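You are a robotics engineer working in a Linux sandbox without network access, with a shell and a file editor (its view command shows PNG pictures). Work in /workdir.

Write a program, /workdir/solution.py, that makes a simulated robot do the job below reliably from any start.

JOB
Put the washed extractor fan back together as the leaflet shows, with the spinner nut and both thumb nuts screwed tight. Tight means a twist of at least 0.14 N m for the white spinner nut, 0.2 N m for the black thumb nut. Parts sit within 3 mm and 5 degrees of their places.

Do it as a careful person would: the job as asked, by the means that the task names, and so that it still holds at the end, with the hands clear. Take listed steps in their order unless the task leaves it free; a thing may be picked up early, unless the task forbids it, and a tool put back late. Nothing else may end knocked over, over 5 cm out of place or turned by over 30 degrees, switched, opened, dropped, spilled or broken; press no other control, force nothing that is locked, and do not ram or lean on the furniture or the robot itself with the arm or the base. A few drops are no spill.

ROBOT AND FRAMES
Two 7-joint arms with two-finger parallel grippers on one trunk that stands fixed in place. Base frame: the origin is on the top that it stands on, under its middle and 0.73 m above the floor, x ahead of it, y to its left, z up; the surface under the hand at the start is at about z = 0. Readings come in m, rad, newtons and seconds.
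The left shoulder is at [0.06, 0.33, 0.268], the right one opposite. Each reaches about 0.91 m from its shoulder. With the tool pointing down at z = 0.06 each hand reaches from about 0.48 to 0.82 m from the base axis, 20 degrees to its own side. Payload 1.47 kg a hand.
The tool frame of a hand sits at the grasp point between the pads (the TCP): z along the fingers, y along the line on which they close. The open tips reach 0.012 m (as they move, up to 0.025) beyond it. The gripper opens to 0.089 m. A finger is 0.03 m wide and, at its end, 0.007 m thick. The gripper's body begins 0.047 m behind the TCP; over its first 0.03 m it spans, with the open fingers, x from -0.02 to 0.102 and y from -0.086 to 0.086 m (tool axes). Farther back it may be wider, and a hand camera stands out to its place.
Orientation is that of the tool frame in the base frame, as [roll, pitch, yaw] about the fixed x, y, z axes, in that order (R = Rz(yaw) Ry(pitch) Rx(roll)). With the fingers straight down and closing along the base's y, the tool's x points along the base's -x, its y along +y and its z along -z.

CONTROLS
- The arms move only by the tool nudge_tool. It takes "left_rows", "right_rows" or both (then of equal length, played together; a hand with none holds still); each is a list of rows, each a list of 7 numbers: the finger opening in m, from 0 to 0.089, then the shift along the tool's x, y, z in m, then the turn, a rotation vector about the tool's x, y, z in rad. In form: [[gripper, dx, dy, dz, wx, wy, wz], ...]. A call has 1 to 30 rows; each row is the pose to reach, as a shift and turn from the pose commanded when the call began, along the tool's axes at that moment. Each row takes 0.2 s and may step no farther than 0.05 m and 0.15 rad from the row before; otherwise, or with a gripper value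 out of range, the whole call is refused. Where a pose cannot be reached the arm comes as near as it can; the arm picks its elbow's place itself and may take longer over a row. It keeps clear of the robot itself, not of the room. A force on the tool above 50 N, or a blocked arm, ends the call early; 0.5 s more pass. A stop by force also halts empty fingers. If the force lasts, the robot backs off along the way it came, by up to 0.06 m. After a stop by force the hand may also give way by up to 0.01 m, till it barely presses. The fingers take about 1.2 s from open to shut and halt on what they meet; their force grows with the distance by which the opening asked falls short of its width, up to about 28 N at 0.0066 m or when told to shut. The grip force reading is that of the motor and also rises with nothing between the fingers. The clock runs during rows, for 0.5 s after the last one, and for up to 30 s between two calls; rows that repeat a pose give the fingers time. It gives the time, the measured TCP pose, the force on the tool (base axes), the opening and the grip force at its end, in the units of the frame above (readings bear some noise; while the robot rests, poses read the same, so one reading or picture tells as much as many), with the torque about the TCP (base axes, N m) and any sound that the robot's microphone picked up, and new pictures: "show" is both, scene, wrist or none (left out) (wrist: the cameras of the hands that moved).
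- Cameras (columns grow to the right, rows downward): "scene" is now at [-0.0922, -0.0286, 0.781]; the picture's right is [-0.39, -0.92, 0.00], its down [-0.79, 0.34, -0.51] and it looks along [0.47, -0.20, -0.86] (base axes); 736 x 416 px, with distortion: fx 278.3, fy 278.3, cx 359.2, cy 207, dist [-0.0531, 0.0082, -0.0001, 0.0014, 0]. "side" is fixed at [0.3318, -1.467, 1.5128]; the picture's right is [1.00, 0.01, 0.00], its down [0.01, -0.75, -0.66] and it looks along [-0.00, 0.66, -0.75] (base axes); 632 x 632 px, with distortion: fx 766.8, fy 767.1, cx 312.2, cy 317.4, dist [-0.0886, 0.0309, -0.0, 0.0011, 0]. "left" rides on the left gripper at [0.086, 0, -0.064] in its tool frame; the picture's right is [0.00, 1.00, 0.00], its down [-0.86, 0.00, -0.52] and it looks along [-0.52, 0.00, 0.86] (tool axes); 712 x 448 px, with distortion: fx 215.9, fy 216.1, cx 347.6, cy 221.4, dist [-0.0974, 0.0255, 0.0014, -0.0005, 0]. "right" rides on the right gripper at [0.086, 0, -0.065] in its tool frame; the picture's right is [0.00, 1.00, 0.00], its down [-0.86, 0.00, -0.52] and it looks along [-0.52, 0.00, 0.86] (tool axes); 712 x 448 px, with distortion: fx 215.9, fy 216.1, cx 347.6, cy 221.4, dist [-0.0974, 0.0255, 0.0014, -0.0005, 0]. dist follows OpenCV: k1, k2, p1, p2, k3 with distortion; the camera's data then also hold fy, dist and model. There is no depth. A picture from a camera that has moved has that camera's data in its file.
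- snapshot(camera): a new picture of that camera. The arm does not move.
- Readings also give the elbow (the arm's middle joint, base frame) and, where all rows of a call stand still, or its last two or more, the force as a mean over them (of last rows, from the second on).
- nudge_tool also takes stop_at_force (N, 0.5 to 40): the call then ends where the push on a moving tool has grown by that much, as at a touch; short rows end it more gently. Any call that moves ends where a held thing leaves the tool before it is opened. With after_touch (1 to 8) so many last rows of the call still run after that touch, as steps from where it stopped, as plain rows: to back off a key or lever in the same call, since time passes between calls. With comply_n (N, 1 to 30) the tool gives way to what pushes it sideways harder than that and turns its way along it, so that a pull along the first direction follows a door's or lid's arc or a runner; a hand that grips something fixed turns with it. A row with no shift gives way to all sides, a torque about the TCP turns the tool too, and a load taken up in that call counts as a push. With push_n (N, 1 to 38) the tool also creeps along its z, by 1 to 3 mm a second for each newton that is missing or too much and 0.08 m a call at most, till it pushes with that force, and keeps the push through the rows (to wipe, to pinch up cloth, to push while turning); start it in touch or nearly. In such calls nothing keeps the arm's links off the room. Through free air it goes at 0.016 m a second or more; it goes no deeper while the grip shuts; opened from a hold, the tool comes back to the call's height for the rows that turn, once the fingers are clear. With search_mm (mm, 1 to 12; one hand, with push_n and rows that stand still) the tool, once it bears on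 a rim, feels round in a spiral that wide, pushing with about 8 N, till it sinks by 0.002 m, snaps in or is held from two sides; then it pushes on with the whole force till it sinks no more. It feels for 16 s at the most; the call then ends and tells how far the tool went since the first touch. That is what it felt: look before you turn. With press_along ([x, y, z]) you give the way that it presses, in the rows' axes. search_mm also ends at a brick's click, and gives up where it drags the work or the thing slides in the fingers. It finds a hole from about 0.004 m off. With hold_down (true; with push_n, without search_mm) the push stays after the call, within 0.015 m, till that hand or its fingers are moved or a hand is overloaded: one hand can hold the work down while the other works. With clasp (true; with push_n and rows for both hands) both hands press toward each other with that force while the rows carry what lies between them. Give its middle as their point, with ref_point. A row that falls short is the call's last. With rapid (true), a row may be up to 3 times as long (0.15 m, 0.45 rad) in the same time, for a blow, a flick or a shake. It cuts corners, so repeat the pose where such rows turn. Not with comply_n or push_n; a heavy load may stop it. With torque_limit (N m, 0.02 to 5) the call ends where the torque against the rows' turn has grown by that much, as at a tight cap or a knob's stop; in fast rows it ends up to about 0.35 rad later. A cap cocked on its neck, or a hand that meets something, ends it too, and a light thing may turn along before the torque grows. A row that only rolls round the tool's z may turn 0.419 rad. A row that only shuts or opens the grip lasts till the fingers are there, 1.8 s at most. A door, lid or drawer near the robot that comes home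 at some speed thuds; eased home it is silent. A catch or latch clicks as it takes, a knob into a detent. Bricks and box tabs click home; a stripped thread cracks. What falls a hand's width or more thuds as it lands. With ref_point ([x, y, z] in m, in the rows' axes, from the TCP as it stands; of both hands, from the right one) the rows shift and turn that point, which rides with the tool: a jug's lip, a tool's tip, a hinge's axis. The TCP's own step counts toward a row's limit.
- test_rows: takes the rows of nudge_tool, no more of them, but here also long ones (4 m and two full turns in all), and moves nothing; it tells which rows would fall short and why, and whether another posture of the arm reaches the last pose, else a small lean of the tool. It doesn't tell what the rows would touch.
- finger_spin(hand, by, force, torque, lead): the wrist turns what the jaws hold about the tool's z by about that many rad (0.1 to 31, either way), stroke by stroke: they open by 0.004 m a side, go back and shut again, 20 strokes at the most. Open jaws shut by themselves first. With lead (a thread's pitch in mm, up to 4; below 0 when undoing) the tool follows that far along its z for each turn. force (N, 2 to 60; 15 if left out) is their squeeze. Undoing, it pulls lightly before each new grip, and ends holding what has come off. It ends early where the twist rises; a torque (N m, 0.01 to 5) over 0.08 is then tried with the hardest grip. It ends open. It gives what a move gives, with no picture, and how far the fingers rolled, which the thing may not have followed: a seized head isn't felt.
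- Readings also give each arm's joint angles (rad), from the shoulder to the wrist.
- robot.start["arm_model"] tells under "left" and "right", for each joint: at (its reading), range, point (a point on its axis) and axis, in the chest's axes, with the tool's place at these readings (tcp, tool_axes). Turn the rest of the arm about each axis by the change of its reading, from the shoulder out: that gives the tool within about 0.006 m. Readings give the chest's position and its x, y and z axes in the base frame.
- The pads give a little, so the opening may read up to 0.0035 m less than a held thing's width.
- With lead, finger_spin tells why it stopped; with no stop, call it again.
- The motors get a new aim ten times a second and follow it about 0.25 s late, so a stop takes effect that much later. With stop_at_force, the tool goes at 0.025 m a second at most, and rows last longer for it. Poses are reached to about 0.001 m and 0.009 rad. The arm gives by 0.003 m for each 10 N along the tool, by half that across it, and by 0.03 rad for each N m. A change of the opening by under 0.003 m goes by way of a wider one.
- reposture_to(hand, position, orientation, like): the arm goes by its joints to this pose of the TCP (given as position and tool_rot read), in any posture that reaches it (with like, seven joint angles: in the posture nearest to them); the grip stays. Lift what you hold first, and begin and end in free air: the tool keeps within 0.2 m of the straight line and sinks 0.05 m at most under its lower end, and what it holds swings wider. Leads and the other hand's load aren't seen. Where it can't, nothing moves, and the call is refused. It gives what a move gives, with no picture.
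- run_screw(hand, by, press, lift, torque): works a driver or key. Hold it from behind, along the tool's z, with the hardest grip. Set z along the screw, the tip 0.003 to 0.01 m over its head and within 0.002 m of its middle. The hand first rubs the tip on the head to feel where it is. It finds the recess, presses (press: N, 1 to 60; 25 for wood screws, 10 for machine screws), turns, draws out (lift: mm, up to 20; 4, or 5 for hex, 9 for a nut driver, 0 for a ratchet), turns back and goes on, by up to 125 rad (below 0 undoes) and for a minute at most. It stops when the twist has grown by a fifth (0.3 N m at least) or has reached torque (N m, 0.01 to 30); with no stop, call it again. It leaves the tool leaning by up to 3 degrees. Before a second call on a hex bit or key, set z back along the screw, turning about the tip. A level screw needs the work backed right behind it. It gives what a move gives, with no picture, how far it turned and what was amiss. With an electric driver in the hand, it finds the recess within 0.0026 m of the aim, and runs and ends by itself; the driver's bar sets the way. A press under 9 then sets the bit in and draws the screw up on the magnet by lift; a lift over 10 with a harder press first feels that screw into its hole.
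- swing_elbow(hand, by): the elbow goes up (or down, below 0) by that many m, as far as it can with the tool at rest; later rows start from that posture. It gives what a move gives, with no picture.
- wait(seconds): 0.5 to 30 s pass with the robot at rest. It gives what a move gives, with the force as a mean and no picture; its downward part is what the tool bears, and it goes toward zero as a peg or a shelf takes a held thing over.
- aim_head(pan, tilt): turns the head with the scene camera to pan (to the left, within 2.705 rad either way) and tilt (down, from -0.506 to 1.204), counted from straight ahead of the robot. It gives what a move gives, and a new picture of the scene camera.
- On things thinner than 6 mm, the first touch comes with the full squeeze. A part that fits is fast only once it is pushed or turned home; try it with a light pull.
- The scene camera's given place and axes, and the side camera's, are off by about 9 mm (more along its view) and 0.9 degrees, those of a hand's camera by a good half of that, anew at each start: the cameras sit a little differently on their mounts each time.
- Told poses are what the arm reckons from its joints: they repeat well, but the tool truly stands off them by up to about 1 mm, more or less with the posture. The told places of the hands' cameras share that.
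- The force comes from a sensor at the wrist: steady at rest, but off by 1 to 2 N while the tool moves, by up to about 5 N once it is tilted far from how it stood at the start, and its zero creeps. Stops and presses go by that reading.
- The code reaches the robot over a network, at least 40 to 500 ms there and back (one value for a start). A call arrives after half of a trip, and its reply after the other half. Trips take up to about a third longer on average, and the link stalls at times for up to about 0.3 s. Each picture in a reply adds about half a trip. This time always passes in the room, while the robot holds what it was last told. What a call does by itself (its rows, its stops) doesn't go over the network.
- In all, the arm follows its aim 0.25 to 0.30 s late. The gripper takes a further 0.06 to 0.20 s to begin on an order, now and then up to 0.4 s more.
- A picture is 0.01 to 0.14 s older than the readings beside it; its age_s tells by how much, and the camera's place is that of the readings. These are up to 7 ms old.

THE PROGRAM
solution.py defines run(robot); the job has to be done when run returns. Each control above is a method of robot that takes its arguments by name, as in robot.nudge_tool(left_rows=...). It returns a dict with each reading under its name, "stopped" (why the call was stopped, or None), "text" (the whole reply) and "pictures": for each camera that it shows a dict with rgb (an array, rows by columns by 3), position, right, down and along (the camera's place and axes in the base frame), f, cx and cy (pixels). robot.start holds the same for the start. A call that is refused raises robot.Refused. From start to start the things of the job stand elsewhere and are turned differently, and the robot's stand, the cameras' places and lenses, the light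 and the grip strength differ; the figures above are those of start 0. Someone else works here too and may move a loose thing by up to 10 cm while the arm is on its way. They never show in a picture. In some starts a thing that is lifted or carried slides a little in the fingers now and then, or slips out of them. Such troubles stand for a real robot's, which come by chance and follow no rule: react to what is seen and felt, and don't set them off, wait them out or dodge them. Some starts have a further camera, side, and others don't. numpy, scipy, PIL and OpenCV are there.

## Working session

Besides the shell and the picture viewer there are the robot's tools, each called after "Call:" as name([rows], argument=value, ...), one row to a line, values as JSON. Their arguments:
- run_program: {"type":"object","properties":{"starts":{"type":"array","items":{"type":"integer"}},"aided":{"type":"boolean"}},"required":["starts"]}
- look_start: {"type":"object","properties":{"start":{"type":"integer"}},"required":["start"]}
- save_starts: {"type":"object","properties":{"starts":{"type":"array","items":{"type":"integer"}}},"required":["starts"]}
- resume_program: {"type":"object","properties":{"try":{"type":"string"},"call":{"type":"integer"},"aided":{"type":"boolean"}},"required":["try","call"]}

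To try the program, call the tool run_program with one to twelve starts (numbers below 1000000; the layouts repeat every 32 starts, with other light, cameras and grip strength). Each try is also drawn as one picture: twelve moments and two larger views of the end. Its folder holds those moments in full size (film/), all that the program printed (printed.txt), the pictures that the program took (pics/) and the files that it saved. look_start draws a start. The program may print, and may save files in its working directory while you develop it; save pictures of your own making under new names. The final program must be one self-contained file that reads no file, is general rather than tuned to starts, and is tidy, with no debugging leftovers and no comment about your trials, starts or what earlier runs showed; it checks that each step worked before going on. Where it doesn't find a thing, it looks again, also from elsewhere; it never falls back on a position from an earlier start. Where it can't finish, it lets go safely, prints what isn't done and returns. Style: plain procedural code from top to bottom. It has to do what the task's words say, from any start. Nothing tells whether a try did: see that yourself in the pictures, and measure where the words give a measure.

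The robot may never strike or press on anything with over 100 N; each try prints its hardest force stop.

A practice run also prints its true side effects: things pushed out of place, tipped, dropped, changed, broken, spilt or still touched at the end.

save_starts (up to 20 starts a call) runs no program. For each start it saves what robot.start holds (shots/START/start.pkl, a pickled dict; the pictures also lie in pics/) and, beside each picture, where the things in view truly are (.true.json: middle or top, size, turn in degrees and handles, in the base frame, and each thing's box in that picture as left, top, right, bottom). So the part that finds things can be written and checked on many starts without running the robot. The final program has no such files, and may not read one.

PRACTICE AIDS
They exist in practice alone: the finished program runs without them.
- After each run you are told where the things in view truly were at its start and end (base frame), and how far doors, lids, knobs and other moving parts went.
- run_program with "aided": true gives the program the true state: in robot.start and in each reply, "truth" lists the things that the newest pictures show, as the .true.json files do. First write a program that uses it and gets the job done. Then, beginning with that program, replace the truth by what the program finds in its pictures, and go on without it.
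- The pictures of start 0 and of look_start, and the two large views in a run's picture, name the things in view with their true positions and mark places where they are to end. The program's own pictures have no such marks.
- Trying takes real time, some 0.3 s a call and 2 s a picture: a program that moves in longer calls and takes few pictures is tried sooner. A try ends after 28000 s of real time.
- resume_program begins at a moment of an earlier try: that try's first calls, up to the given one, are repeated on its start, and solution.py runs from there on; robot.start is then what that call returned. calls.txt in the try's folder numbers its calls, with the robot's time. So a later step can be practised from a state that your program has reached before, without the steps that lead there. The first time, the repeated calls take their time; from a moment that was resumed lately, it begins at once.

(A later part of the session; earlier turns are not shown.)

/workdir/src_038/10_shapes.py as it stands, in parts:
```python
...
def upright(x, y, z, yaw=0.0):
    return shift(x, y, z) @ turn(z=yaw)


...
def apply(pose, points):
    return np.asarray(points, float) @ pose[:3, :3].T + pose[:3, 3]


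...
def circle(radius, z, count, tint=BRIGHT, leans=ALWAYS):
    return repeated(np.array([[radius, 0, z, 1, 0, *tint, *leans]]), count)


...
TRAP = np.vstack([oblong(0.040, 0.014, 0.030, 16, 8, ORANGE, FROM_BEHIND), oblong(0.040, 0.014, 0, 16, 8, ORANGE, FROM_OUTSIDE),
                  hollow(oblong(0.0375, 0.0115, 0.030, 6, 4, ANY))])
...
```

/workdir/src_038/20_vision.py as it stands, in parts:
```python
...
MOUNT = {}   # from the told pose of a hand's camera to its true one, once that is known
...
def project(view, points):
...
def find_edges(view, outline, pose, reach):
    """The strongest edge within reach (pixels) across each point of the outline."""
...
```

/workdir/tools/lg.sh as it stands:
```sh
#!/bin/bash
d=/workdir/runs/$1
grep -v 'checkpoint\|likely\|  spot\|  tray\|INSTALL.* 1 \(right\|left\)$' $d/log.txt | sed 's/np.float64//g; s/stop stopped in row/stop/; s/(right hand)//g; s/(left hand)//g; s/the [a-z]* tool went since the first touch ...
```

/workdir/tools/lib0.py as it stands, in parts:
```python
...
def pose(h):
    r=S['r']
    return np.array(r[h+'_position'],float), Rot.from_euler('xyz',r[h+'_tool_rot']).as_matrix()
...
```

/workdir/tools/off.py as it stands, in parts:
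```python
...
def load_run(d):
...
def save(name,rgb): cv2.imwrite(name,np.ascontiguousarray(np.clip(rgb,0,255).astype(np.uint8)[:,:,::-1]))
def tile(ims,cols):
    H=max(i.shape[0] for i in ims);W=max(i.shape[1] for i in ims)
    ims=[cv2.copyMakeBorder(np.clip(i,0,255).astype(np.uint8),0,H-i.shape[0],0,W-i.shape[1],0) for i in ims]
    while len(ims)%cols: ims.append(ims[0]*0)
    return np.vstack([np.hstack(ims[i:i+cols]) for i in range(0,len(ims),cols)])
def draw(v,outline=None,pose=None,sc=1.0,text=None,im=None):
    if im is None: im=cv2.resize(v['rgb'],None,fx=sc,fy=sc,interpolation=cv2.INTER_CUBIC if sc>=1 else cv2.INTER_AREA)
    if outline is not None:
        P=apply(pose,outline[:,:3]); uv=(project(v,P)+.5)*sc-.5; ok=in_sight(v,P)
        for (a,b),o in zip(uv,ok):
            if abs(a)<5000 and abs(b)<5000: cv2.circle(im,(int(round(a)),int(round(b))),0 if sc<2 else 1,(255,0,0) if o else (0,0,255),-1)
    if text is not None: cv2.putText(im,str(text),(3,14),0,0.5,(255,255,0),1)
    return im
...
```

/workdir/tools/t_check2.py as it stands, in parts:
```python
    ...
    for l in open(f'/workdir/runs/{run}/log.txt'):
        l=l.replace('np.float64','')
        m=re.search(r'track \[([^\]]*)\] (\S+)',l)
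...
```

View /workdir/runs/038_start129/film.png

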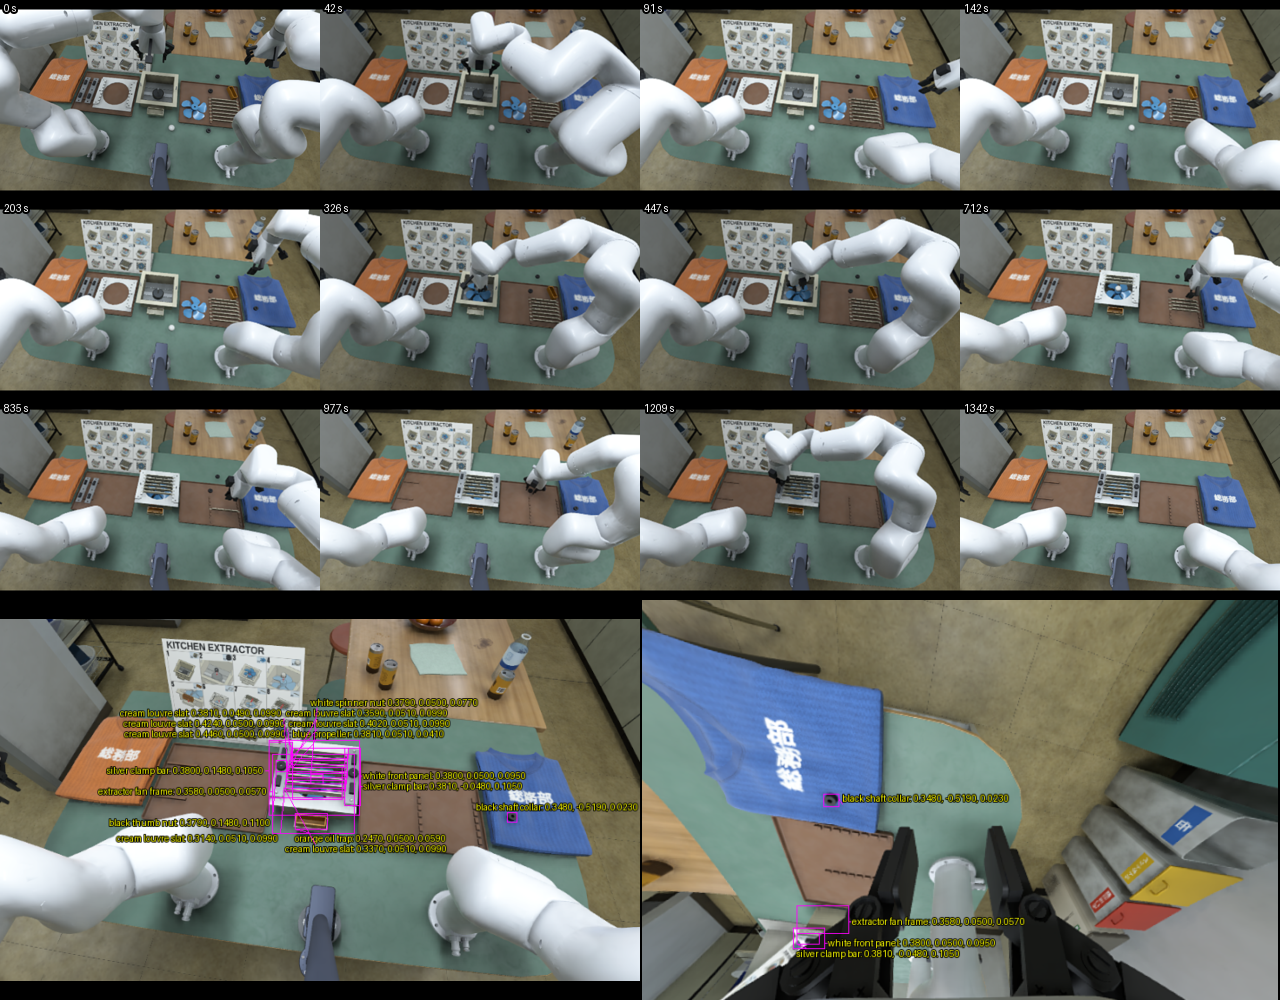

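```bash
cd /workdir && grep -n "oil trap" runs/038_start76/log.txt | sed 's/np.float64//g' | head -30 | cut -c1-200; echo; sed -n '/checkpoint 18/,$p' runs/038_start115/log.txt | sed 's/np.float64//g' | grep -v "spot thumb nut 0.[34]" | cut -c1-250 | head -50
```

```text
124:[384 c199 v26] INSTALL oil trap 0 None
125:[384 c199 v26] likely oil trap [((0.81), [65.1, -526.3]), ((0.58), [231.5, -350.1]), ((0.56), [220.2, -358.9]), ((0.56), [66.0, -517.6])]
127:[395 c202 v27]   spot oil trap 0.69 [  64.5 -527.     0.2   75.3] 0.38 0.55 
128:[395 c202 v27]   spot oil trap 0.46 [ 166.9 -638.1    2.8   90.1] 0.19 0.55 
129:[395 c202 v27]   spot oil trap 0.45 [ 165.3 -618.8    5.2   89.5] 0.21 0.55 
130:[395 c202 v27]   spot oil trap 0.45 [ 164.2 -555.6    6.8   89.9] 0.21 0.55 
131:[395 c202 v27]   spot oil trap 0.45 [ 164.9 -582.3    5.9   90.4] 0.18 0.55 
132:[395 c202 v27]   spot oil trap 0.43 [  55.5 -546.8   17.    74.9] 0.33 0.55 
133:[395 c202 v27]   spot oil trap 0.41 [  71.1 -511.5  -13.3   75.8] 0.25 0.55 
134:[395 c202 v27]   spot oil trap 0.4 [ 163.2 -548.2    8.4   89.9] 0.19 0.55 
135:[417 c218 v35] likely oil trap [((0.82), [64.2, -524.7]), ((0.7), [79.0, -529.4]), ((0.7), [33.4, -520.5]), ((0.58), [67.3, -514.1])]
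137:[426 c221 v36]   spot oil trap 0.72 [  65.2 -525.8   -3.3   75.3] 0.33 0.55 
138:[426 c221 v36]   spot oil trap 0.46 [ 165.  -636.6    5.2   89.2] 0.21 0.55 
139:[426 c221 v36]   spot oil trap 0.46 [ 162.5 -563.1    8.9   89.7] 0.19 0.55 
140:[426 c221 v36]   spot oil trap 0.46 [ 164.1 -603.7    6.7   90.4] 0.19 0.55 
141:[426 c221 v36]   spot oil trap 0.44 [ 163.2 -577.3    7.9   90. ] 0.21 0.55 
142:[426 c221 v36]   spot oil trap 0.42 [  55.3 -547.1   16.9   75. ] 0.33 0.55 
143:[426 c221 v36]   spot oil trap 0.42 [ 164.7 -618.1    5.8   89.9] 0.21 0.55 
144:[426 c221 v36]   spot oil trap 0.41 [  65.9 -508.4   15.7   75.1] 0.21 0.55 
146:[428 c223 v37]   spot oil trap 0.73 [  64.5 -526.8   -0.2   75. ] 0.47 0.55 
147:[428 c223 v37]   spot oil trap 0.45 [  69.2 -510.4   -2.4   74.5] 0.25 0.55 
148:[428 c223 v37]   spot oil trap 0.45 [ 165.5 -560.1    7.8   89.8] 0.22 0.55 
149:[428 c223 v37]   spot oil trap 0.44 [  60.7 -540.5    0.8   75.3] 0.35 0.55 
150:[428 c223 v37]   spot oil trap 0.44 [ 165.9 -636.5    6.7   90.1] 0.21 0.55 
151:[428 c223 v37]   spot oil trap 0.43 [ 163.4 -615.2   11.1   89.6] 0.21 0.55 
152:[428 c223 v37]   spot oil trap 0.42 [ 165.4 -586.6    8.    90.1] 0.19 0.55 
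153:[428 c223 v37]   spot oil trap 0.39 [ 164.5 -548.7    9.5   90. ] 0.19 0.55 
155:[431 c225 v38]   spot oil trap 0.69 [  66.2 -525.8   -3.6   75.5] 0.44 0.55 
156:[431 c225 v38]   spot oil trap 0.41 [  51.3 -547.9   18.5   75.6] 0.25 0.55 
157:[431 c225 v38]   spot oil trap 0.39 [  61.6 -509.4   18.2   75.4] 0.18 0.55 

[838 c452 v89] checkpoint 18
[838 c452 v89] INSTALL thumb nut 0 None
[843 c453 v89] likely thumb nut [((1.1), [486.6, -224.1]), ((1.09), [84.3, -223.3]), ((0.85), [398.9, -48.5]), ((0.69), [283.7, -121.6])]
[850 c455 v90]   tray [ 310.  -210.9    0.     0.5] 0.95
[850 c455 v90]   spot thumb nut 0.64 [ 486.  -224.8    2.     0. ] 0.81 0.55 
[854 c457 v90]   choice 0.21 [ 486.  -224.8    2.     0. ] [  0.    0.  -31.5   0.    0.    0. ] 0 of 869
[859 c459 v91]   hover [ 486.1 -224.6    0.5    0. ] 0.67 truth [([84, -222], [0, 15], -31.0, 0)]
[864 c462 v91]   shut [ 485.5 -223.9   31.9    0. ] F[ 0.4 -0.1  0. ] M[0.   0.06 0.01] gap 26.4 grip 28.0 stop None
[865 c463 v91]   load 0.3
[867 c464 v91] INSTALL thumb nut 0 right
[869 c466 v92]   in hand [-1.4  1.2  0.  -0.   0.   0. ] 0.52 nominal [328.6   2.5 131.9  46.4] truth [([84, -222], [0, 15], -31.0, 0)] gap 0.0264
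[869 c466 v92]   track [328.1  98.2   0.    0.4] 0.69 418 truth [([307, 100], [0, 114], 0.0, 0)]
[873 c468 v92]   lowered 5.2 [328.6   2.1 140.1  46.3] F[ 1.5  0.6 -0.5] M[0.09 0.01 0.02] gap 24.8 grip 28.0 stop stopped in row 5 (right hand): the force on the tool changed
[877 c469 v92]   turned [327.4   1.6 107.8 -68.4] [328.8   2.1 139.7 -68.4] F[-2.1  3.7  2.3] M[0.01 0.11 0.03] gap 24.8 grip 28.3 stop None
[878 c470 v92]   pulled [327.4   1.7 107.8 -68.5] [328.7   2.1 139.7 -68.5] F[ 0.8  3.2 -0.5] M[0.08 0.08 0.  ] gap 24.8 grip 27.8 stop stopped in row 1 (right hand): the force on the tool changed
[883 c474 v92]   back [329.    0.  137.4  95.5] F[ 0.7 -0.2 -0.4] M[0.01 0.1  0.02] gap 32.4 grip 0.0 stop None
[885 c475 v92]   grip [328.8  -0.  136.4  95.5] F[0.8 0.1 0. ] M[0.02 0.05 0.02] gap 26.8 grip 13.0 stop None
[888 c476 v92]   stroke 2.22 [327.1   3.  136.4 -31. ] F[-2.3  6.3 -0.4] M[0.13 0.16 0.03] gap 26.8 grip 13.8 stop None 
[895 c481 v92]   back [329.1   1.2 136.8 132.8] F[ 0.4 -0.2 -0.2] M[0.   0.06 0.02] gap 32.0 grip 0.1 stop None
[896 c482 v92]   grip [329.3   1.5 136.9 132.8] F[ 0.6  2.1 -0.1] M[0.06 0.06 0.  ] gap 26.4 grip 13.2 stop None
[900 c483 v92]   stroke 5.08 [328.5   2.2 136.5 -31.1] F[-2.   3.8 -0.3] M[0.2  0.09 0.  ] gap 26.4 grip 12.5 stop None 
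[905 c486 v92]   back [329.7   0.2 136.9 133. ] F[ 0.3 -0.3 -0.3] M[0.03 0.04 0.01] gap 31.6 grip 0.0 stop None
[906 c487 v92]   grip [330.1   0.7 137.2 133.1] F[ 2.2  1.4 -0.3] M[0.07 0.03 0.04] gap 25.6 grip 10.0 stop None
[908 c488 v92]   stroke 7.95 [327.9   2.4 136.6 -31. ] F[-0.9  4.6 -0.2] M[0.09 0.15 0.04] gap 24.8 grip 7.8 stop None 
[913 c491 v92]   back [329.6   0.2 136.3 132.9] F[ 0.4  0.  -0.4] M[-0.01  0.05  0.01] gap 31.6 grip 0.0 stop None
[915 c492 v92]   grip [330.2   0.6 136.4 132.9] F[ 3.4  1.4 -0.4] M[-0.02  0.08  0.02] gap 26.8 grip 13.3 stop None
[917 c493 v92]   stroke 10.81 [327.1   3.  136.1 -30.7] F[-2.9  4.7 -0.3] M[0.06 0.18 0.04] gap 26.8 grip 13.5 stop None 
[924 c498 v92]   back [329.8   0.6 136.5 132.6] F[ 0.4 -0.1 -0.4] M[0.01 0.05 0.02] gap 32.0 grip 0.0 stop None
[926 c499 v92]   grip [329.9   0.8 136.5 132.5] F[ 3.2  1.  -0.5] M[ 0.    0.07 -0.01] gap 26.4 grip 13.4 stop None
[929 c500 v92]   stroke 13.68 [328.5   2.1 136.5 -31.2] F[-1.8  3.5 -0.2] M[0.13 0.11 0.02] gap 24.8 grip 10.0 stop None 
[934 c503 v92]   back [329.3   0.2 136.1 132.9] F[ 0.5 -0.3 -0.2] M[0.02 0.07 0.02] gap 31.6 grip 0.0 stop None
[935 c504 v92]   grip [330.    0.6 136.4 132.8] F[ 3.1  1.1 -0.3] M[0.04 0.04 0.02] gap 26.8 grip 13.4 stop None
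[938 c505 v92]   stroke 16.55 [327.8   2.6 135.9 -31.3] F[-0.7  6.3 -0.3] M[0.2  0.09 0.05] gap 26.8 grip 13.3 stop None 
[944 c509 v92]   back [329.3   1.  136.5 132.9] F[ 0.4 -0.3 -0.3] M[0.03 0.06 0.01] gap 32.0 grip 0.0 stop None
[946 c510 v92]   grip [329.6   1.3 136.6 132.9] F[ 0.5  2.3 -0.7] M[0.12 0.03 0.  ] gap 26.8 grip 12.9 stop None
[949 c511 v92]   stroke 19.41 [328.1   2.5 136.2 -31. ] F[-1.4  4.5 -0.3] M[0.15 0.06 0.04] gap 26.4 grip 13.2 stop None 
[954 c514 v92]   back [329.4   0.3 136.7 132.7] F[ 0.4 -0.5 -0.4] M[0.05 0.06 0.02] gap 32.0 grip 0.0 stop None
[956 c515 v92]   grip [330.3   0.5 137.1 132.7] F[ 3.3  0.5 -0.3] M[ 0.05 -0.07  0.03] gap 25.2 grip 10.9 stop None
[958 c516 v92]   stroke 22.27 [327.3   3.  136.7 -30.9] F[-3.2  4.6 -0.4] M[0.19 0.16 0.04] gap 25.2 grip 10.2 stop None 
[963 c519 v92]   back [329.3   0.2 136.4 133. ] F[ 0.4 -0.2 -0.4] M[0.02 0.07 0.01] gap 31.6 grip 0.1 stop None
[964 c520 v92]   grip [329.8   0.9 136.7 133.1] F[ 3.1  3.1 -0.4] M[ 0.12 -0.06  0.04] gap 26.8 grip 13.5 stop None
[967 c521 v92]   stroke 25.15 [327.6   2.7 136.3 -31. ] F[-0.9  6.  -0.5] M[0.13 0.16 0.04] gap 26.8 grip 13.2 stop None 
[974 c526 v92]   back [328.9   0.9 136.6 132.8] F[ 0.6 -0.5 -0.3] M[0.05 0.1  0.02] gap 32.0 grip 0.2 stop None
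[976 c527 v92]   grip [329.8   1.1 137.4 133. ] F[ 0.7 -0.1 -0.3] M[0.02 0.1  0.01] gap 26.8 grip 13.6 stop None
[980 c528 v92]   stroke 28.01 [328.4   2.3 136.8 -31.1] F[-2.4  2.7 -0.3] M[0.05 0.16 0.03] gap 24.8 grip 9.3 stop None 
[985 c531 v92]   back [329.    0.5 136.9 133. ] F[ 0.3 -0.2 -0.2] M[0.01 0.04 0.01] gap 31.6 grip 0.0 stop None
[986 c532 v92]   grip [329.5   1.  137.2 133.1] F[ 1.5  3.2 -0.4] M[0.06 0.06 0.  ] gap 26.8 grip 13.8 stop None
[990 c533 v92]   stroke 30.88 [328.    2.5 136.5 -30.8] F[-2.1  5.1 -0.1] M[0.12 0.16 0.04] gap 26.8 grip 13.3 stop None 
[996 c537 v92]   back [329.3   0.9 136.6 133. ] F[ 0.3 -0.3 -0.1] M[0.02 0.04 0.02] gap 32.0 grip 0.0 stop None
[997 c538 v92]   grip [329.4   1.1 136.6 133. ] F[ 0.6  2.8 -0.3] M[0.03 0.09 0.01] gap 26.8 grip 13.2 stop None
```

```bash
cd /workdir && tools/lg.sh 038_start134 230 | grep -A48 "slipped" | head -75; cat tools/show.py
```

```text
[578 c314 v59] TROUBLE the slat slipped out of the fingers [314. -589.2 126.9 -90.2] F[0.4 0.1 -0.7] gap 0.0 stop 7 : the held thing left the tool;
[578 c315 v60] then [([203,-590],[4,23],0.0,0),([396,-200],[89,108],0.0,0),([352,-200],[89,108],0.0,0),([374,-200],[89,108],0.0,0),([291,-590],[4,23],0.0,0),([309,-588],[4,18],1.0,116),([335,-590],[4,23],0.0,0)]
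[578 c315 v60] INSTALL slat 1 None
[584 c319 v61] choice 0.08 [292.5 -588.7 2.2 -89.9] [0. 0. -27.5 0. 0. 0.] 0 of 34
[587 c321 v62] hover [292.5 -588.7 4.4 -90.] 0.93 truth [([291,-590],[4,23],0.0,0)]
[593 c326 v62] shut [292.5 -588.4 33.3 -90.1] F[0.5 0.1 -0.3] gap 4.0
[594 c327 v62] load 0.7
[600 c330 v63] in hand [0.2 1. 0. -0. 0. -0.2] 0 step 0.152 nominal [328.9 -198.3 117.2 -89.6] truth [([329,-200],[117,136],0.0,0)]
[600 c330 v63] track [330.8 -198.6 0. 0.1] 0.66 200 truth [([307,-200],[0,114],0.0,0)]
[604 c334 v63] lowered 0.2 [330. -197.8 118.5 -89.7] F[0.7 0.4 0.4] gap 4.0 stop 4 force
[607 c337 v64] track [331. -198.3 0. -0.1] 0.68 208 truth [([307,-200],[0,114],0.0,0)]
[607 c337 v64] check [0.6 -0.5] [((0.0),(0.98)),((5.0),(0.2)),((10.7),(0.33))] truth [([330,-199],[89,108],0.0,0)]
[609 c339 v65] track [330.9 -198.4 0. -0.1] 0.56 208 truth [([307,-200],[0,114],0.0,0)]
[609 c339 v65] check [-0.9 1.2] [((0.1),(0.98)),((0.1),(0.98)),((14.7),(0.18))] truth [([330,-199],[89,108],0.0,0)]
[609 c339 v65] INSTALL slat 0 None
[615 c343 v66] choice 0.08 [337.5 -588.5 2.4 -89.9] [0. 0. -27.5 0. 0. 0.] 0 of 34
[618 c345 v67] hover [337. -588.7 4.6 -90.] 0.89 truth [([336,-590],[4,23],0.0,0)]
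[625 c350 v67] shut [337.3 -588.5 31.6 -90.1] F[0.5 -0.1 -0.4] gap 4.0
[626 c351 v67] load 0.3
[628 c352 v67] INSTALL slat 0 right
[632 c354 v68] in hand [-0.2 0.8 -0. -0. -0. -0.1] 0 step 0.149 nominal [309.2 -198.4 115.5 -90.1] truth [([309,-199],[116,135],0.0,0)]
[632 c354 v68] track [330.9 -198.2 0. -0.] 0.62 243 truth [([307,-200],[0,114],0.0,0)]
[635 c357 v68] lowered 6.9 [308.7 -197.5 123.5 -90.1] F[0.1 0. 0.3] gap 4.0 stop 4 force
[637 c358 v68] pushed -0.2 [308.5 -198. 116.4 -90.1] F[0.3 0.2 1.6] gap 4.0
[640 c361 v69] track [331.2 -198.3 0. -0.1] 0.71 242 truth [([307,-200],[0,114],0.0,0)]
[640 c361 v69] check [0.3 0.4] [((0.3),(0.98)),((4.6),(0.24)),((9.5),(0.44))] truth [([308,-199],[89,108],0.0,0)]
[642 c363 v70] track [331.1 -198.5 0. -0.] 0.67 242 truth [([307,-200],[0,114],0.0,0)]
[642 c363 v70] check [-0.7 -0.5] [((-0.6),(0.96)),((3.5),(0.14)),((12.6),(0.18))] truth [([308,-199],[89,108],0.0,0)]
[642 c363 v70] INSTALL slat 0 None
[650 c367 v71] choice 0.24 [205. -588.3 2.1 -89.8] [0. 0. -27.5 0. 0. 0.] 0 of 32
[653 c369 v72] hover [205.8 -588.7 4.2 -90.] 0.94 truth [([205,-590],[4,23],0.0,0)]
[660 c374 v72] shut [206.2 -588.5 31.3 -89.9] F[0.9 0.6 -0.3] gap 4.0
[660 c375 v72] load 0.2
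[663 c376 v72] INSTALL slat 0 right
[666 c378 v73] in hand [0.2 1.1 0. 0. 0. -0.1] 0 step 0.147 nominal [286.5 -198. 114. -90.] truth [([287,-199],[114,133],0.0,0)]
[666 c378 v73] track [331.4 -198.1 0. -0.2] 0.65 273 truth [([307,-200],[0,114],0.0,0)]
[670 c381 v73] lowered -0.1 [286.3 -198. 116.2 -90.] F[0.5 0.5 0.1] gap 4.0 stop 4 force
[673 c384 v74] track [331.3 -198.5 0. -0.2] 0.72 272 truth [([307,-200],[0,114],0.0,0)]
[673 c384 v74] check [0.5 0.3] [((0.4),(0.96)),((4.5),(0.2)),((15.8),(0.24))] truth [([287,-200],[89,108],0.0,0)]
[675 c386 v75] track [331.1 -198.3 0. -0.1] 0.71 272 truth [([307,-200],[0,114],0.0,0)]
[675 c386 v75] check [-1. -0.3] [((-0.6),(0.88)),((5.1),(0.12)),((14.0),(0.16))] truth [([287,-200],[89,108],0.0,0)]
[675 c386 v75] INSTALL slat 0 None
[679 c388 v75] repostured [-0.681,-0.365,-0.005,2.34,0.003,1.171,1.679]
[698 c398 v79] choice 0.82 [312.2 -586.8 9.7 90.2] [-45. -0. -18.5 -0. 0. -180.] 0 of 24
[701 c400 v80] hover [312.6 -586.9 5.6 90.2] 0.77 truth [([311,-588],[4,15],0.0,113)]
[706 c403 v80] shut [313.3 -632.5 29.3 -89.9] F[0.1 0.6 1.] gap 18.8
[707 c404 v80] load 0.3
[709 c405 v80] INSTALL slat 0 right
[723 c409 v81] passing [326.8 66.1 234.9 0.2] F[-1.3 -0.7 1.4] gap 27.6 [283.1 -6.4 196.5 -179.9] F[1. -0.6 -0.3] gap 18.8 [([327,8],[177,188],-90.0,70)] [328.3 3.7 173.2 0.2]
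--
the slat slipped out of the fingers; trying again
the left hand did not get hold of the slat; trying again
the left hand did not get hold of the slat; trying again
the left hand did not get hold of the slat; trying again
the left hand did not get hold of the slat; trying again
the left hand did not get hold of the slat; trying again
the left hand did not get hold of the slat; trying again
The fan is put together and its three nuts are tight.
import sys
exec(open('/workdir/tools/off.py').read())
run=sys.argv[1]; V=load_run(run)
idx=eval(sys.argv[2]) if len(sys.argv)>2 and sys.argv[2]!='-' else range(len(V))
sc=float(sys.argv[3]) if len(sys.argv)>3 else 1.0
cols=int(sys.argv[4]) if len(sys.argv)>4 else 2
crop=eval(sys.argv[5]) if len(sys.argv)>5 else None
ims=[]
for i in idx:
    v=dict(V[i])
    if crop: v['rgb']=v['rgb'][crop[1]:crop[3],crop[0]:crop[2]]
    ims.append(draw(v,sc=sc,text=f"{i} {v['tag']}"))
save('/workdir/v/a.png',tile(ims,cols))
```

```bash
cd /workdir && tools/lg.sh 038_start134 260 | grep -A70 "c405 " | grep -v "INSTALL" | head -48; echo; sed -n '/checkpoint 19/,$p' runs/038_start115/log.txt | sed 's/np.float64//g' | grep -v "spot thumb nut 0.[34]" | cut -c1-250 | head -50
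```

```text
[723 c409 v81] passing [326.8 66.1 234.9 0.2] F[-1.3 -0.7 1.4] gap 27.6 [283.1 -6.4 196.5 -179.9] F[1. -0.6 -0.3] gap 18.8 [([327,8],[177,188],-90.0,70)] [328.3 3.7 173.2 0.2]
[728 c411 v81] shut [328.2 22.7 195.1 0.3] F[-1.6 -3.2 4.7] gap 9.2
[732 c413 v81] passed False [327.1 79.1 249.7 0.3] F[-1. -0.4 1.2] gap 28.1 [283.3 -6.3 196.5 -179.8] F[0.7 -0.2 -0.7] gap 18.8
[736 c414 v81] TROUBLE the left hand did not get hold of the slat [283.2 -6.2 196.5 -179.8] F[0.9 -0.5 -0.7] gap 18.8
[742 c417 v82] passing [328.3 66.3 235. 0.1] F[-1.3 -0.4 1.6] gap 28.1 [283.2 -6.2 196.5 -179.8] F[0.7 -0.2 -0.5] gap 18.8 [([327,8],[178,188],-90.0,70)] [328.3 3.7 173.3 0.2]
[747 c419 v82] shut [328.6 23.2 195. 0.3] F[-1. -3.1 4.3] gap 9.2
[750 c421 v82] passed False [327.5 79.7 249.5 0.3] F[-1.4 -0.3 1.4] gap 28.1 [283.7 -6. 196.9 -179.8] F[1.2 0. -0.4] gap 18.8
[754 c422 v82] TROUBLE the left hand did not get hold of the slat [283.6 -6. 196.8 -179.8] F[1. -0.5 -0.8] gap 18.8
[767 c426 v82] set down [313. -586.9 3.7 90.2] [313.2 -631.9 29.1 -89.8] F[1.2 0.5 0.6] gap 18.4 stop 7 force
[792 c437 v85] choice 0.88 [313.4 -586.5 8.4 90.2] [-45. -0. -18.5 -0. 0. -180.] 0 of 25
[796 c439 v86] hover [313.6 -585.7 6.2 90.2] 0.81 truth [([312,-588],[4,15],0.0,113)]
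[801 c442 v86] shut [314.3 -631.7 29.1 -89.8] F[0.3 0.4 0.5] gap 18.8
[802 c443 v86] load 0.5
[818 c448 v87] passing [328.9 66.7 236.5 -0.1] F[-1.2 -0.7 1.2] gap 28.1 [284.7 -6.5 197.7 179.9] F[1.2 -0.6 -0.5] gap 18.8 [([329,7],[178,189],270.0,69)] [329.2 4.4 174.7 -0.1]
[823 c450 v87] shut [328.5 23. 196.3 -0.1] F[-2.1 -3.3 4.2] gap 9.2
[827 c452 v87] passed False [328.6 78.6 251.4 -0.5] F[-1.3 -0.4 1.1] gap 27.6 [284.1 -6.5 197.9 -180.] F[1.1 -0.4 -0.6] gap 18.8
[831 c453 v87] TROUBLE the left hand did not get hold of the slat [284. -6.4 197.9 -179.9] F[1.1 -0.4 -0.4] gap 18.8
[837 c456 v88] passing [328.5 65. 236.7 0.] F[-1.1 -0.5 1.8] gap 27.6 [284. -6.5 197.9 -180.] F[0.8 -0.6 -0.3] gap 18.8 [([328,7],[178,189],-90.0,69)] [329.3 3.1 174.8 0.]
[842 c458 v88] shut [329.8 22.8 196.6 0.1] F[-0.4 -2.5 4.2] gap 9.2
[846 c460 v88] passed False [329.9 78.6 250.6 0.1] F[-1.2 -0.4 1.] gap 28.1 [284.6 -6.6 198. -179.9] F[1.1 -0.4 -0.1] gap 18.8
[850 c461 v88] TROUBLE the left hand did not get hold of the slat [284.5 -6.4 198. -179.9] F[1.3 -0.2 -0.4] gap 18.8
[862 c465 v88] set down [314.2 -586.2 3.9 90.3] [314.4 -631.5 29.1 -89.7] F[0.9 -0.3 0.2] gap 18.8 stop 7 force
[883 c476 v91] choice 0.87 [315.3 -587.4 7.5 90.4] [45. 0. -18.5 -0. 0. -180.] 0 of 23
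[886 c478 v92] hover [315.2 -587.4 7.6 90.5] 0.63 truth [([314,-588],[4,15],0.0,114)]
[891 c481 v92] shut [315. -542.1 29.2 -89.6] F[0.5 -1.2 0.9] gap 18.8
[892 c482 v92] load 0.4
[908 c487 v93] passing [328.3 65.3 236.3 -0.1] F[-1.1 -0.8 1.] gap 28.1 [374.6 -3.3 194.4 -179.9] F[1.1 -0.3 -0.5] gap 18.4 [([329,10],[176,186],-90.0,72)] [329.3 3.4 173.5 0.2]
[914 c489 v93] shut [327.5 22.6 193.7 -0.1] F[-0.8 0.2 1.4] gap 10.4
[916 c491 v93] passed False [328.6 78.8 250.3 0.2] F[-0.9 -0.7 1.4] gap 28.1 [374.7 -3.2 194.8 -179.9] F[1. -0.6 -0.3] gap 18.8
[921 c492 v93] TROUBLE the left hand did not get hold of the slat [374.9 -3.4 194.9 -180.] F[1. -0.6 -0.6] gap 18.8
[926 c495 v94] passing [329.1 64.2 235.9 0.] F[-1.2 -0.6 1.5] gap 28.1 [375. -3.5 194.9 -180.] F[1.1 -0.6 -0.2] gap 18.8 [([330,10],[176,187],-90.0,70)] [329.5 3.6 174.5 0.2]
[932 c497 v94] shut [329. 23.1 194.1 0.2] F[-0.6 -0.4 1.7] gap 10.0
[935 c499 v94] passed False [328.6 80. 250.2 0.3] F[-1. -0.5 0.8] gap 27.6 [374.9 -3.2 195. -179.9] F[1. -0.5 -0.7] gap 18.8
[940 c500 v94] TROUBLE the left hand did not get hold of the slat [375. -3.2 195.1 -179.9] F[1.2 -0.6 -0.5] gap 18.8
[952 c504 v94] set down [315.6 -587.4 7.8 90.5] [315.2 -542.1 29.3 -89.5] F[1. 0.7 0.3] gap 18.0 stop 7 force
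[974 c515 v97] choice 0.87 [315.3 -587.4 7.4 90.4] [45. 0. -18.5 -0. 0. -180.] 0 of 25
[978 c517 v98] hover [315.3 -587.5 6.6 90.4] 0.71 truth [([314,-588],[4,15],0.0,113)]
[982 c520 v98] shut [315. -542.2 29.2 -89.7] F[0.3 0.7 0.6] gap 18.8
[983 c521 v98] load 0.6
[998 c526 v99] passing [329.6 66. 233.1 -0.1] F[-0.8 -0.4 1.2] gap 27.6 [373.9 -5.8 196. 179.9] F[1.1 -0.4 -0.1] gap 18.8 [([328,8],[176,187],-90.0,70)] [329.3 4. 173.1 0.1]
[1004 c528 v99] shut [329.3 23.6 192.9 -0.1] F[-2.3 -1.8 4.4] gap 4.8
[1007 c530 v99] passed True [329.6 24. 191.3 0.1] F[-1. -0.4 1.2] gap 4.0 [373.2 -62.2 252. 179.8] F[0.9 -0.1 -0.7] gap 28.1
[1019 c534 v100] in hand [-0.5 -1. 0. -0. -0. 0.1] 0 step 0.141 nominal [266.4 -198. 114.3 -89.9] truth [([266,-197],[113,132],180.0,0)]
[1019 c534 v100] track [329.4 -199.7 0. -0.1] 0.69 301 truth [([307,-200],[0,114],0.0,0)]
[1023 c537 v100] lowered 8.2 [264.5 -200.4 125. -90.3] F[-0.2 0.2 -0.2] gap 4.0 stop 4 force
[1025 c538 v100] pushed 1.1 [264.3 -200.3 117.9 -90.2] F[-1.6 2.1 5.1] gap 4.0
[1028 c541 v101] track [329.8 -200.1 0. -0.3] 0.76 302 truth [([307,-200],[0,114],0.0,0)]
[1028 c541 v101] check [0.2 0.3] [((0.2),(0.88)),((0.3),(0.88)),((12.3),(0.3))] truth [([264,-199],[89,108],180.0,0)]

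[1045 c554 v93] checkpoint 19
[1045 c554 v93] INSTALL thumb nut 0 None
[1045 c554 v93] likely thumb nut [((1.09), [84.3, -223.3]), ((0.85), [398.9, -48.5]), ((0.69), [283.7, -121.6]), ((0.64), [-7.3, -347.7])]
[1051 c556 v94]   tray [ 310.6 -209.5    0.     0.6] 0.59
[1051 c556 v94]   spot thumb nut 0.75 [  84.9 -221.6    2.     3. ] 0.75 0.55 
[1054 c558 v94]   choice 0.75 [  84.9 -221.6    2.    63. ] [  0.1   0.  -30.6   0.  -25.8  -0. ] 0 of 174
[1058 c560 v95]   hover [  84.3 -222.3    0.2   63. ] 0.67 truth [([84, -222], [0, 15], -31.0, 0)]
[1063 c563 v95]   shut [  84.4 -222.2   30.8   62.9] F[ 0.5 -0.5 -0.1] M[ 0.06  0.1  -0.01] gap 26.8 grip 27.8 stop None
[1064 c564 v95]   load 0.3
[1066 c565 v95] INSTALL thumb nut 0 right
[1066 c566 v95]   choice 0.13 [ 448.9 -441.4    0.   -84.7] [  0.4   0.  -30.8   0.  -25.7  -0. ] 0 of 1210
[1078 c569 v95]   set down [ 448.4 -441.3    8.6  -84.6] [ 448.5 -441.7   39.4  -84.7] F[-0.6  0.3  2.4] M[-0.09  0.1   0.07] gap 26.8 grip 28.2 stop stopped in row 7 (right hand): the force on the tool changed
[1083 c572 v95] INSTALL thumb nut 0 None
[1085 c574 v96]   tray [ 310.6 -217.     0.     0.7] 0.7
[1089 c576 v97]   tray [ 310.1 -209.5    0.     0.8] 0.11
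[1089 c576 v97] likely thumb nut [((0.85), [398.9, -48.5]), ((0.69), [283.7, -121.6]), ((0.64), [-7.3, -347.7]), ((0.55), [258.4, -147.5])]
[1096 c578 v98]   tray [ 311.  -210.1    0.     0.5] 0.96
[1098 c580 v99]   tray [ 310.8 -210.5    0.     0.6] 0.98
[1106 c583 v100]   tray [ 175.  -405.     0.    25.8] 0.0
[1129 c601 v109]   tray [ 310.6 -217.     0.     0.6] 0.74
[1134 c603 v110]   tray [ 310.  -209.3    0.     0.9] 0.09
[1134 c603 v110] likely thumb nut [((0.74), [201.2, 62.0]), ((0.67), [-22.6, -290.1]), ((0.51), [181.7, -376.9]), ((0.49), [299.8, -28.5])]
[1140 c605 v111]   tray [304.9  -0.3   0.    2.2] 0.3
[1142 c606 v111]   go: out of reach [ 33.9   4.2 174.9  -2. ] F[ 1.2  0.  -0.3] M[-0.03  0.16  0.01] gap 88.4 grip 0.1 stop None [0.89, -0.524, 0.719, 2.573, 0.396, 1.014, 1.356] right hand out of reach, approached as far as the arm can: row 4 (row 4
[1146 c608 v111]   repostured [2.26, -0.953, 0.44, 2.637, 0.356, 1.417, 1.351]
[1148 c610 v112]   tray [ 195.  -280.     0.   -34.4] 0.0
[1151 c611 v112]   go: out of reach [-48.8 -84.3 191.7  15.9] F[ 0.7  0.1 -0.5] M[-0.02  0.1   0.01] gap 88.4 grip 0.0 stop None [1.684, -0.716, 0.276, 2.735, 0.204, 1.119, 1.525] right hand out of reach, approached as far as the arm can: row 7 (row 
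[1153 c613 v112] TROUBLE the right hand was stopped on its way (out of reach) [-48.8 -85.  196.1  16. ] F[ 0.3 -0.1 -0.3] M[-0.01  0.04  0.  ] gap 88.4 grip 0.0 stop None
[1153 c613 v112] INSTALL thumb nut 1 None
[1154 c614 v112]   go: out of reach [-48.8 -85.  196.2  16. ] F[ 0.5  0.  -0.5] M[-0.02  0.08 -0.01] gap 88.4 grip 0.0 stop None [1.682, -0.724, 0.276, 2.724, 0.202, 1.134, 1.524] right hand out of reach, approached as far as the arm can: row 1 (row 
[1159 c616 v112]   repostured [-0.237, -0.225, 0.056, 2.217, 0.012, 1.148, 1.658]
[1160 c618 v113]   tray [ 310.8 -216.9    0.     0.5] 0.76
[1165 c620 v114]   tray [ 310.1 -209.9    0.     0.6] 0.54
```

```bash
cd /workdir && cat > /tmp/t_trap.py <<'EOF'
exec(open('/workdir/tools/off.py').read())
V=load_run('038_start76'); MOUNT['right']=V[14]['mount']
ims=[]
for k in (27,36,37,38):
    v=V[k]; pose=upright(.0645,-.5268,0,np.radians(75.1))
    uv=project(v,pose[:3,3]); sc=5
    im=draw(v,sc=sc); e=find_edges(v,TRAP,pose,1.5)
    P=apply(pose,TRAP[:,:3]); 
    for a,b in (project(v,P)+.5)*sc-.5: cv2.circle(im,(int(a),int(b)),1,(255,0,0),-1)
    for a,b in (e['pixels']+.5)*sc-.5: cv2.circle(im,(int(a),int(b)),1,(0,0,255),-1)
    x,y=(uv*sc).astype(int); ims.append(im[max(y-250,0):y+250,max(x-280,0):x+280]); print(e['seen'],len(e['pixels']))
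save('v/a.png',tile(ims,2))
EOF
python3 /tmp/t_trap.py
```

```text
60 24
68 33
68 38
60 24
```

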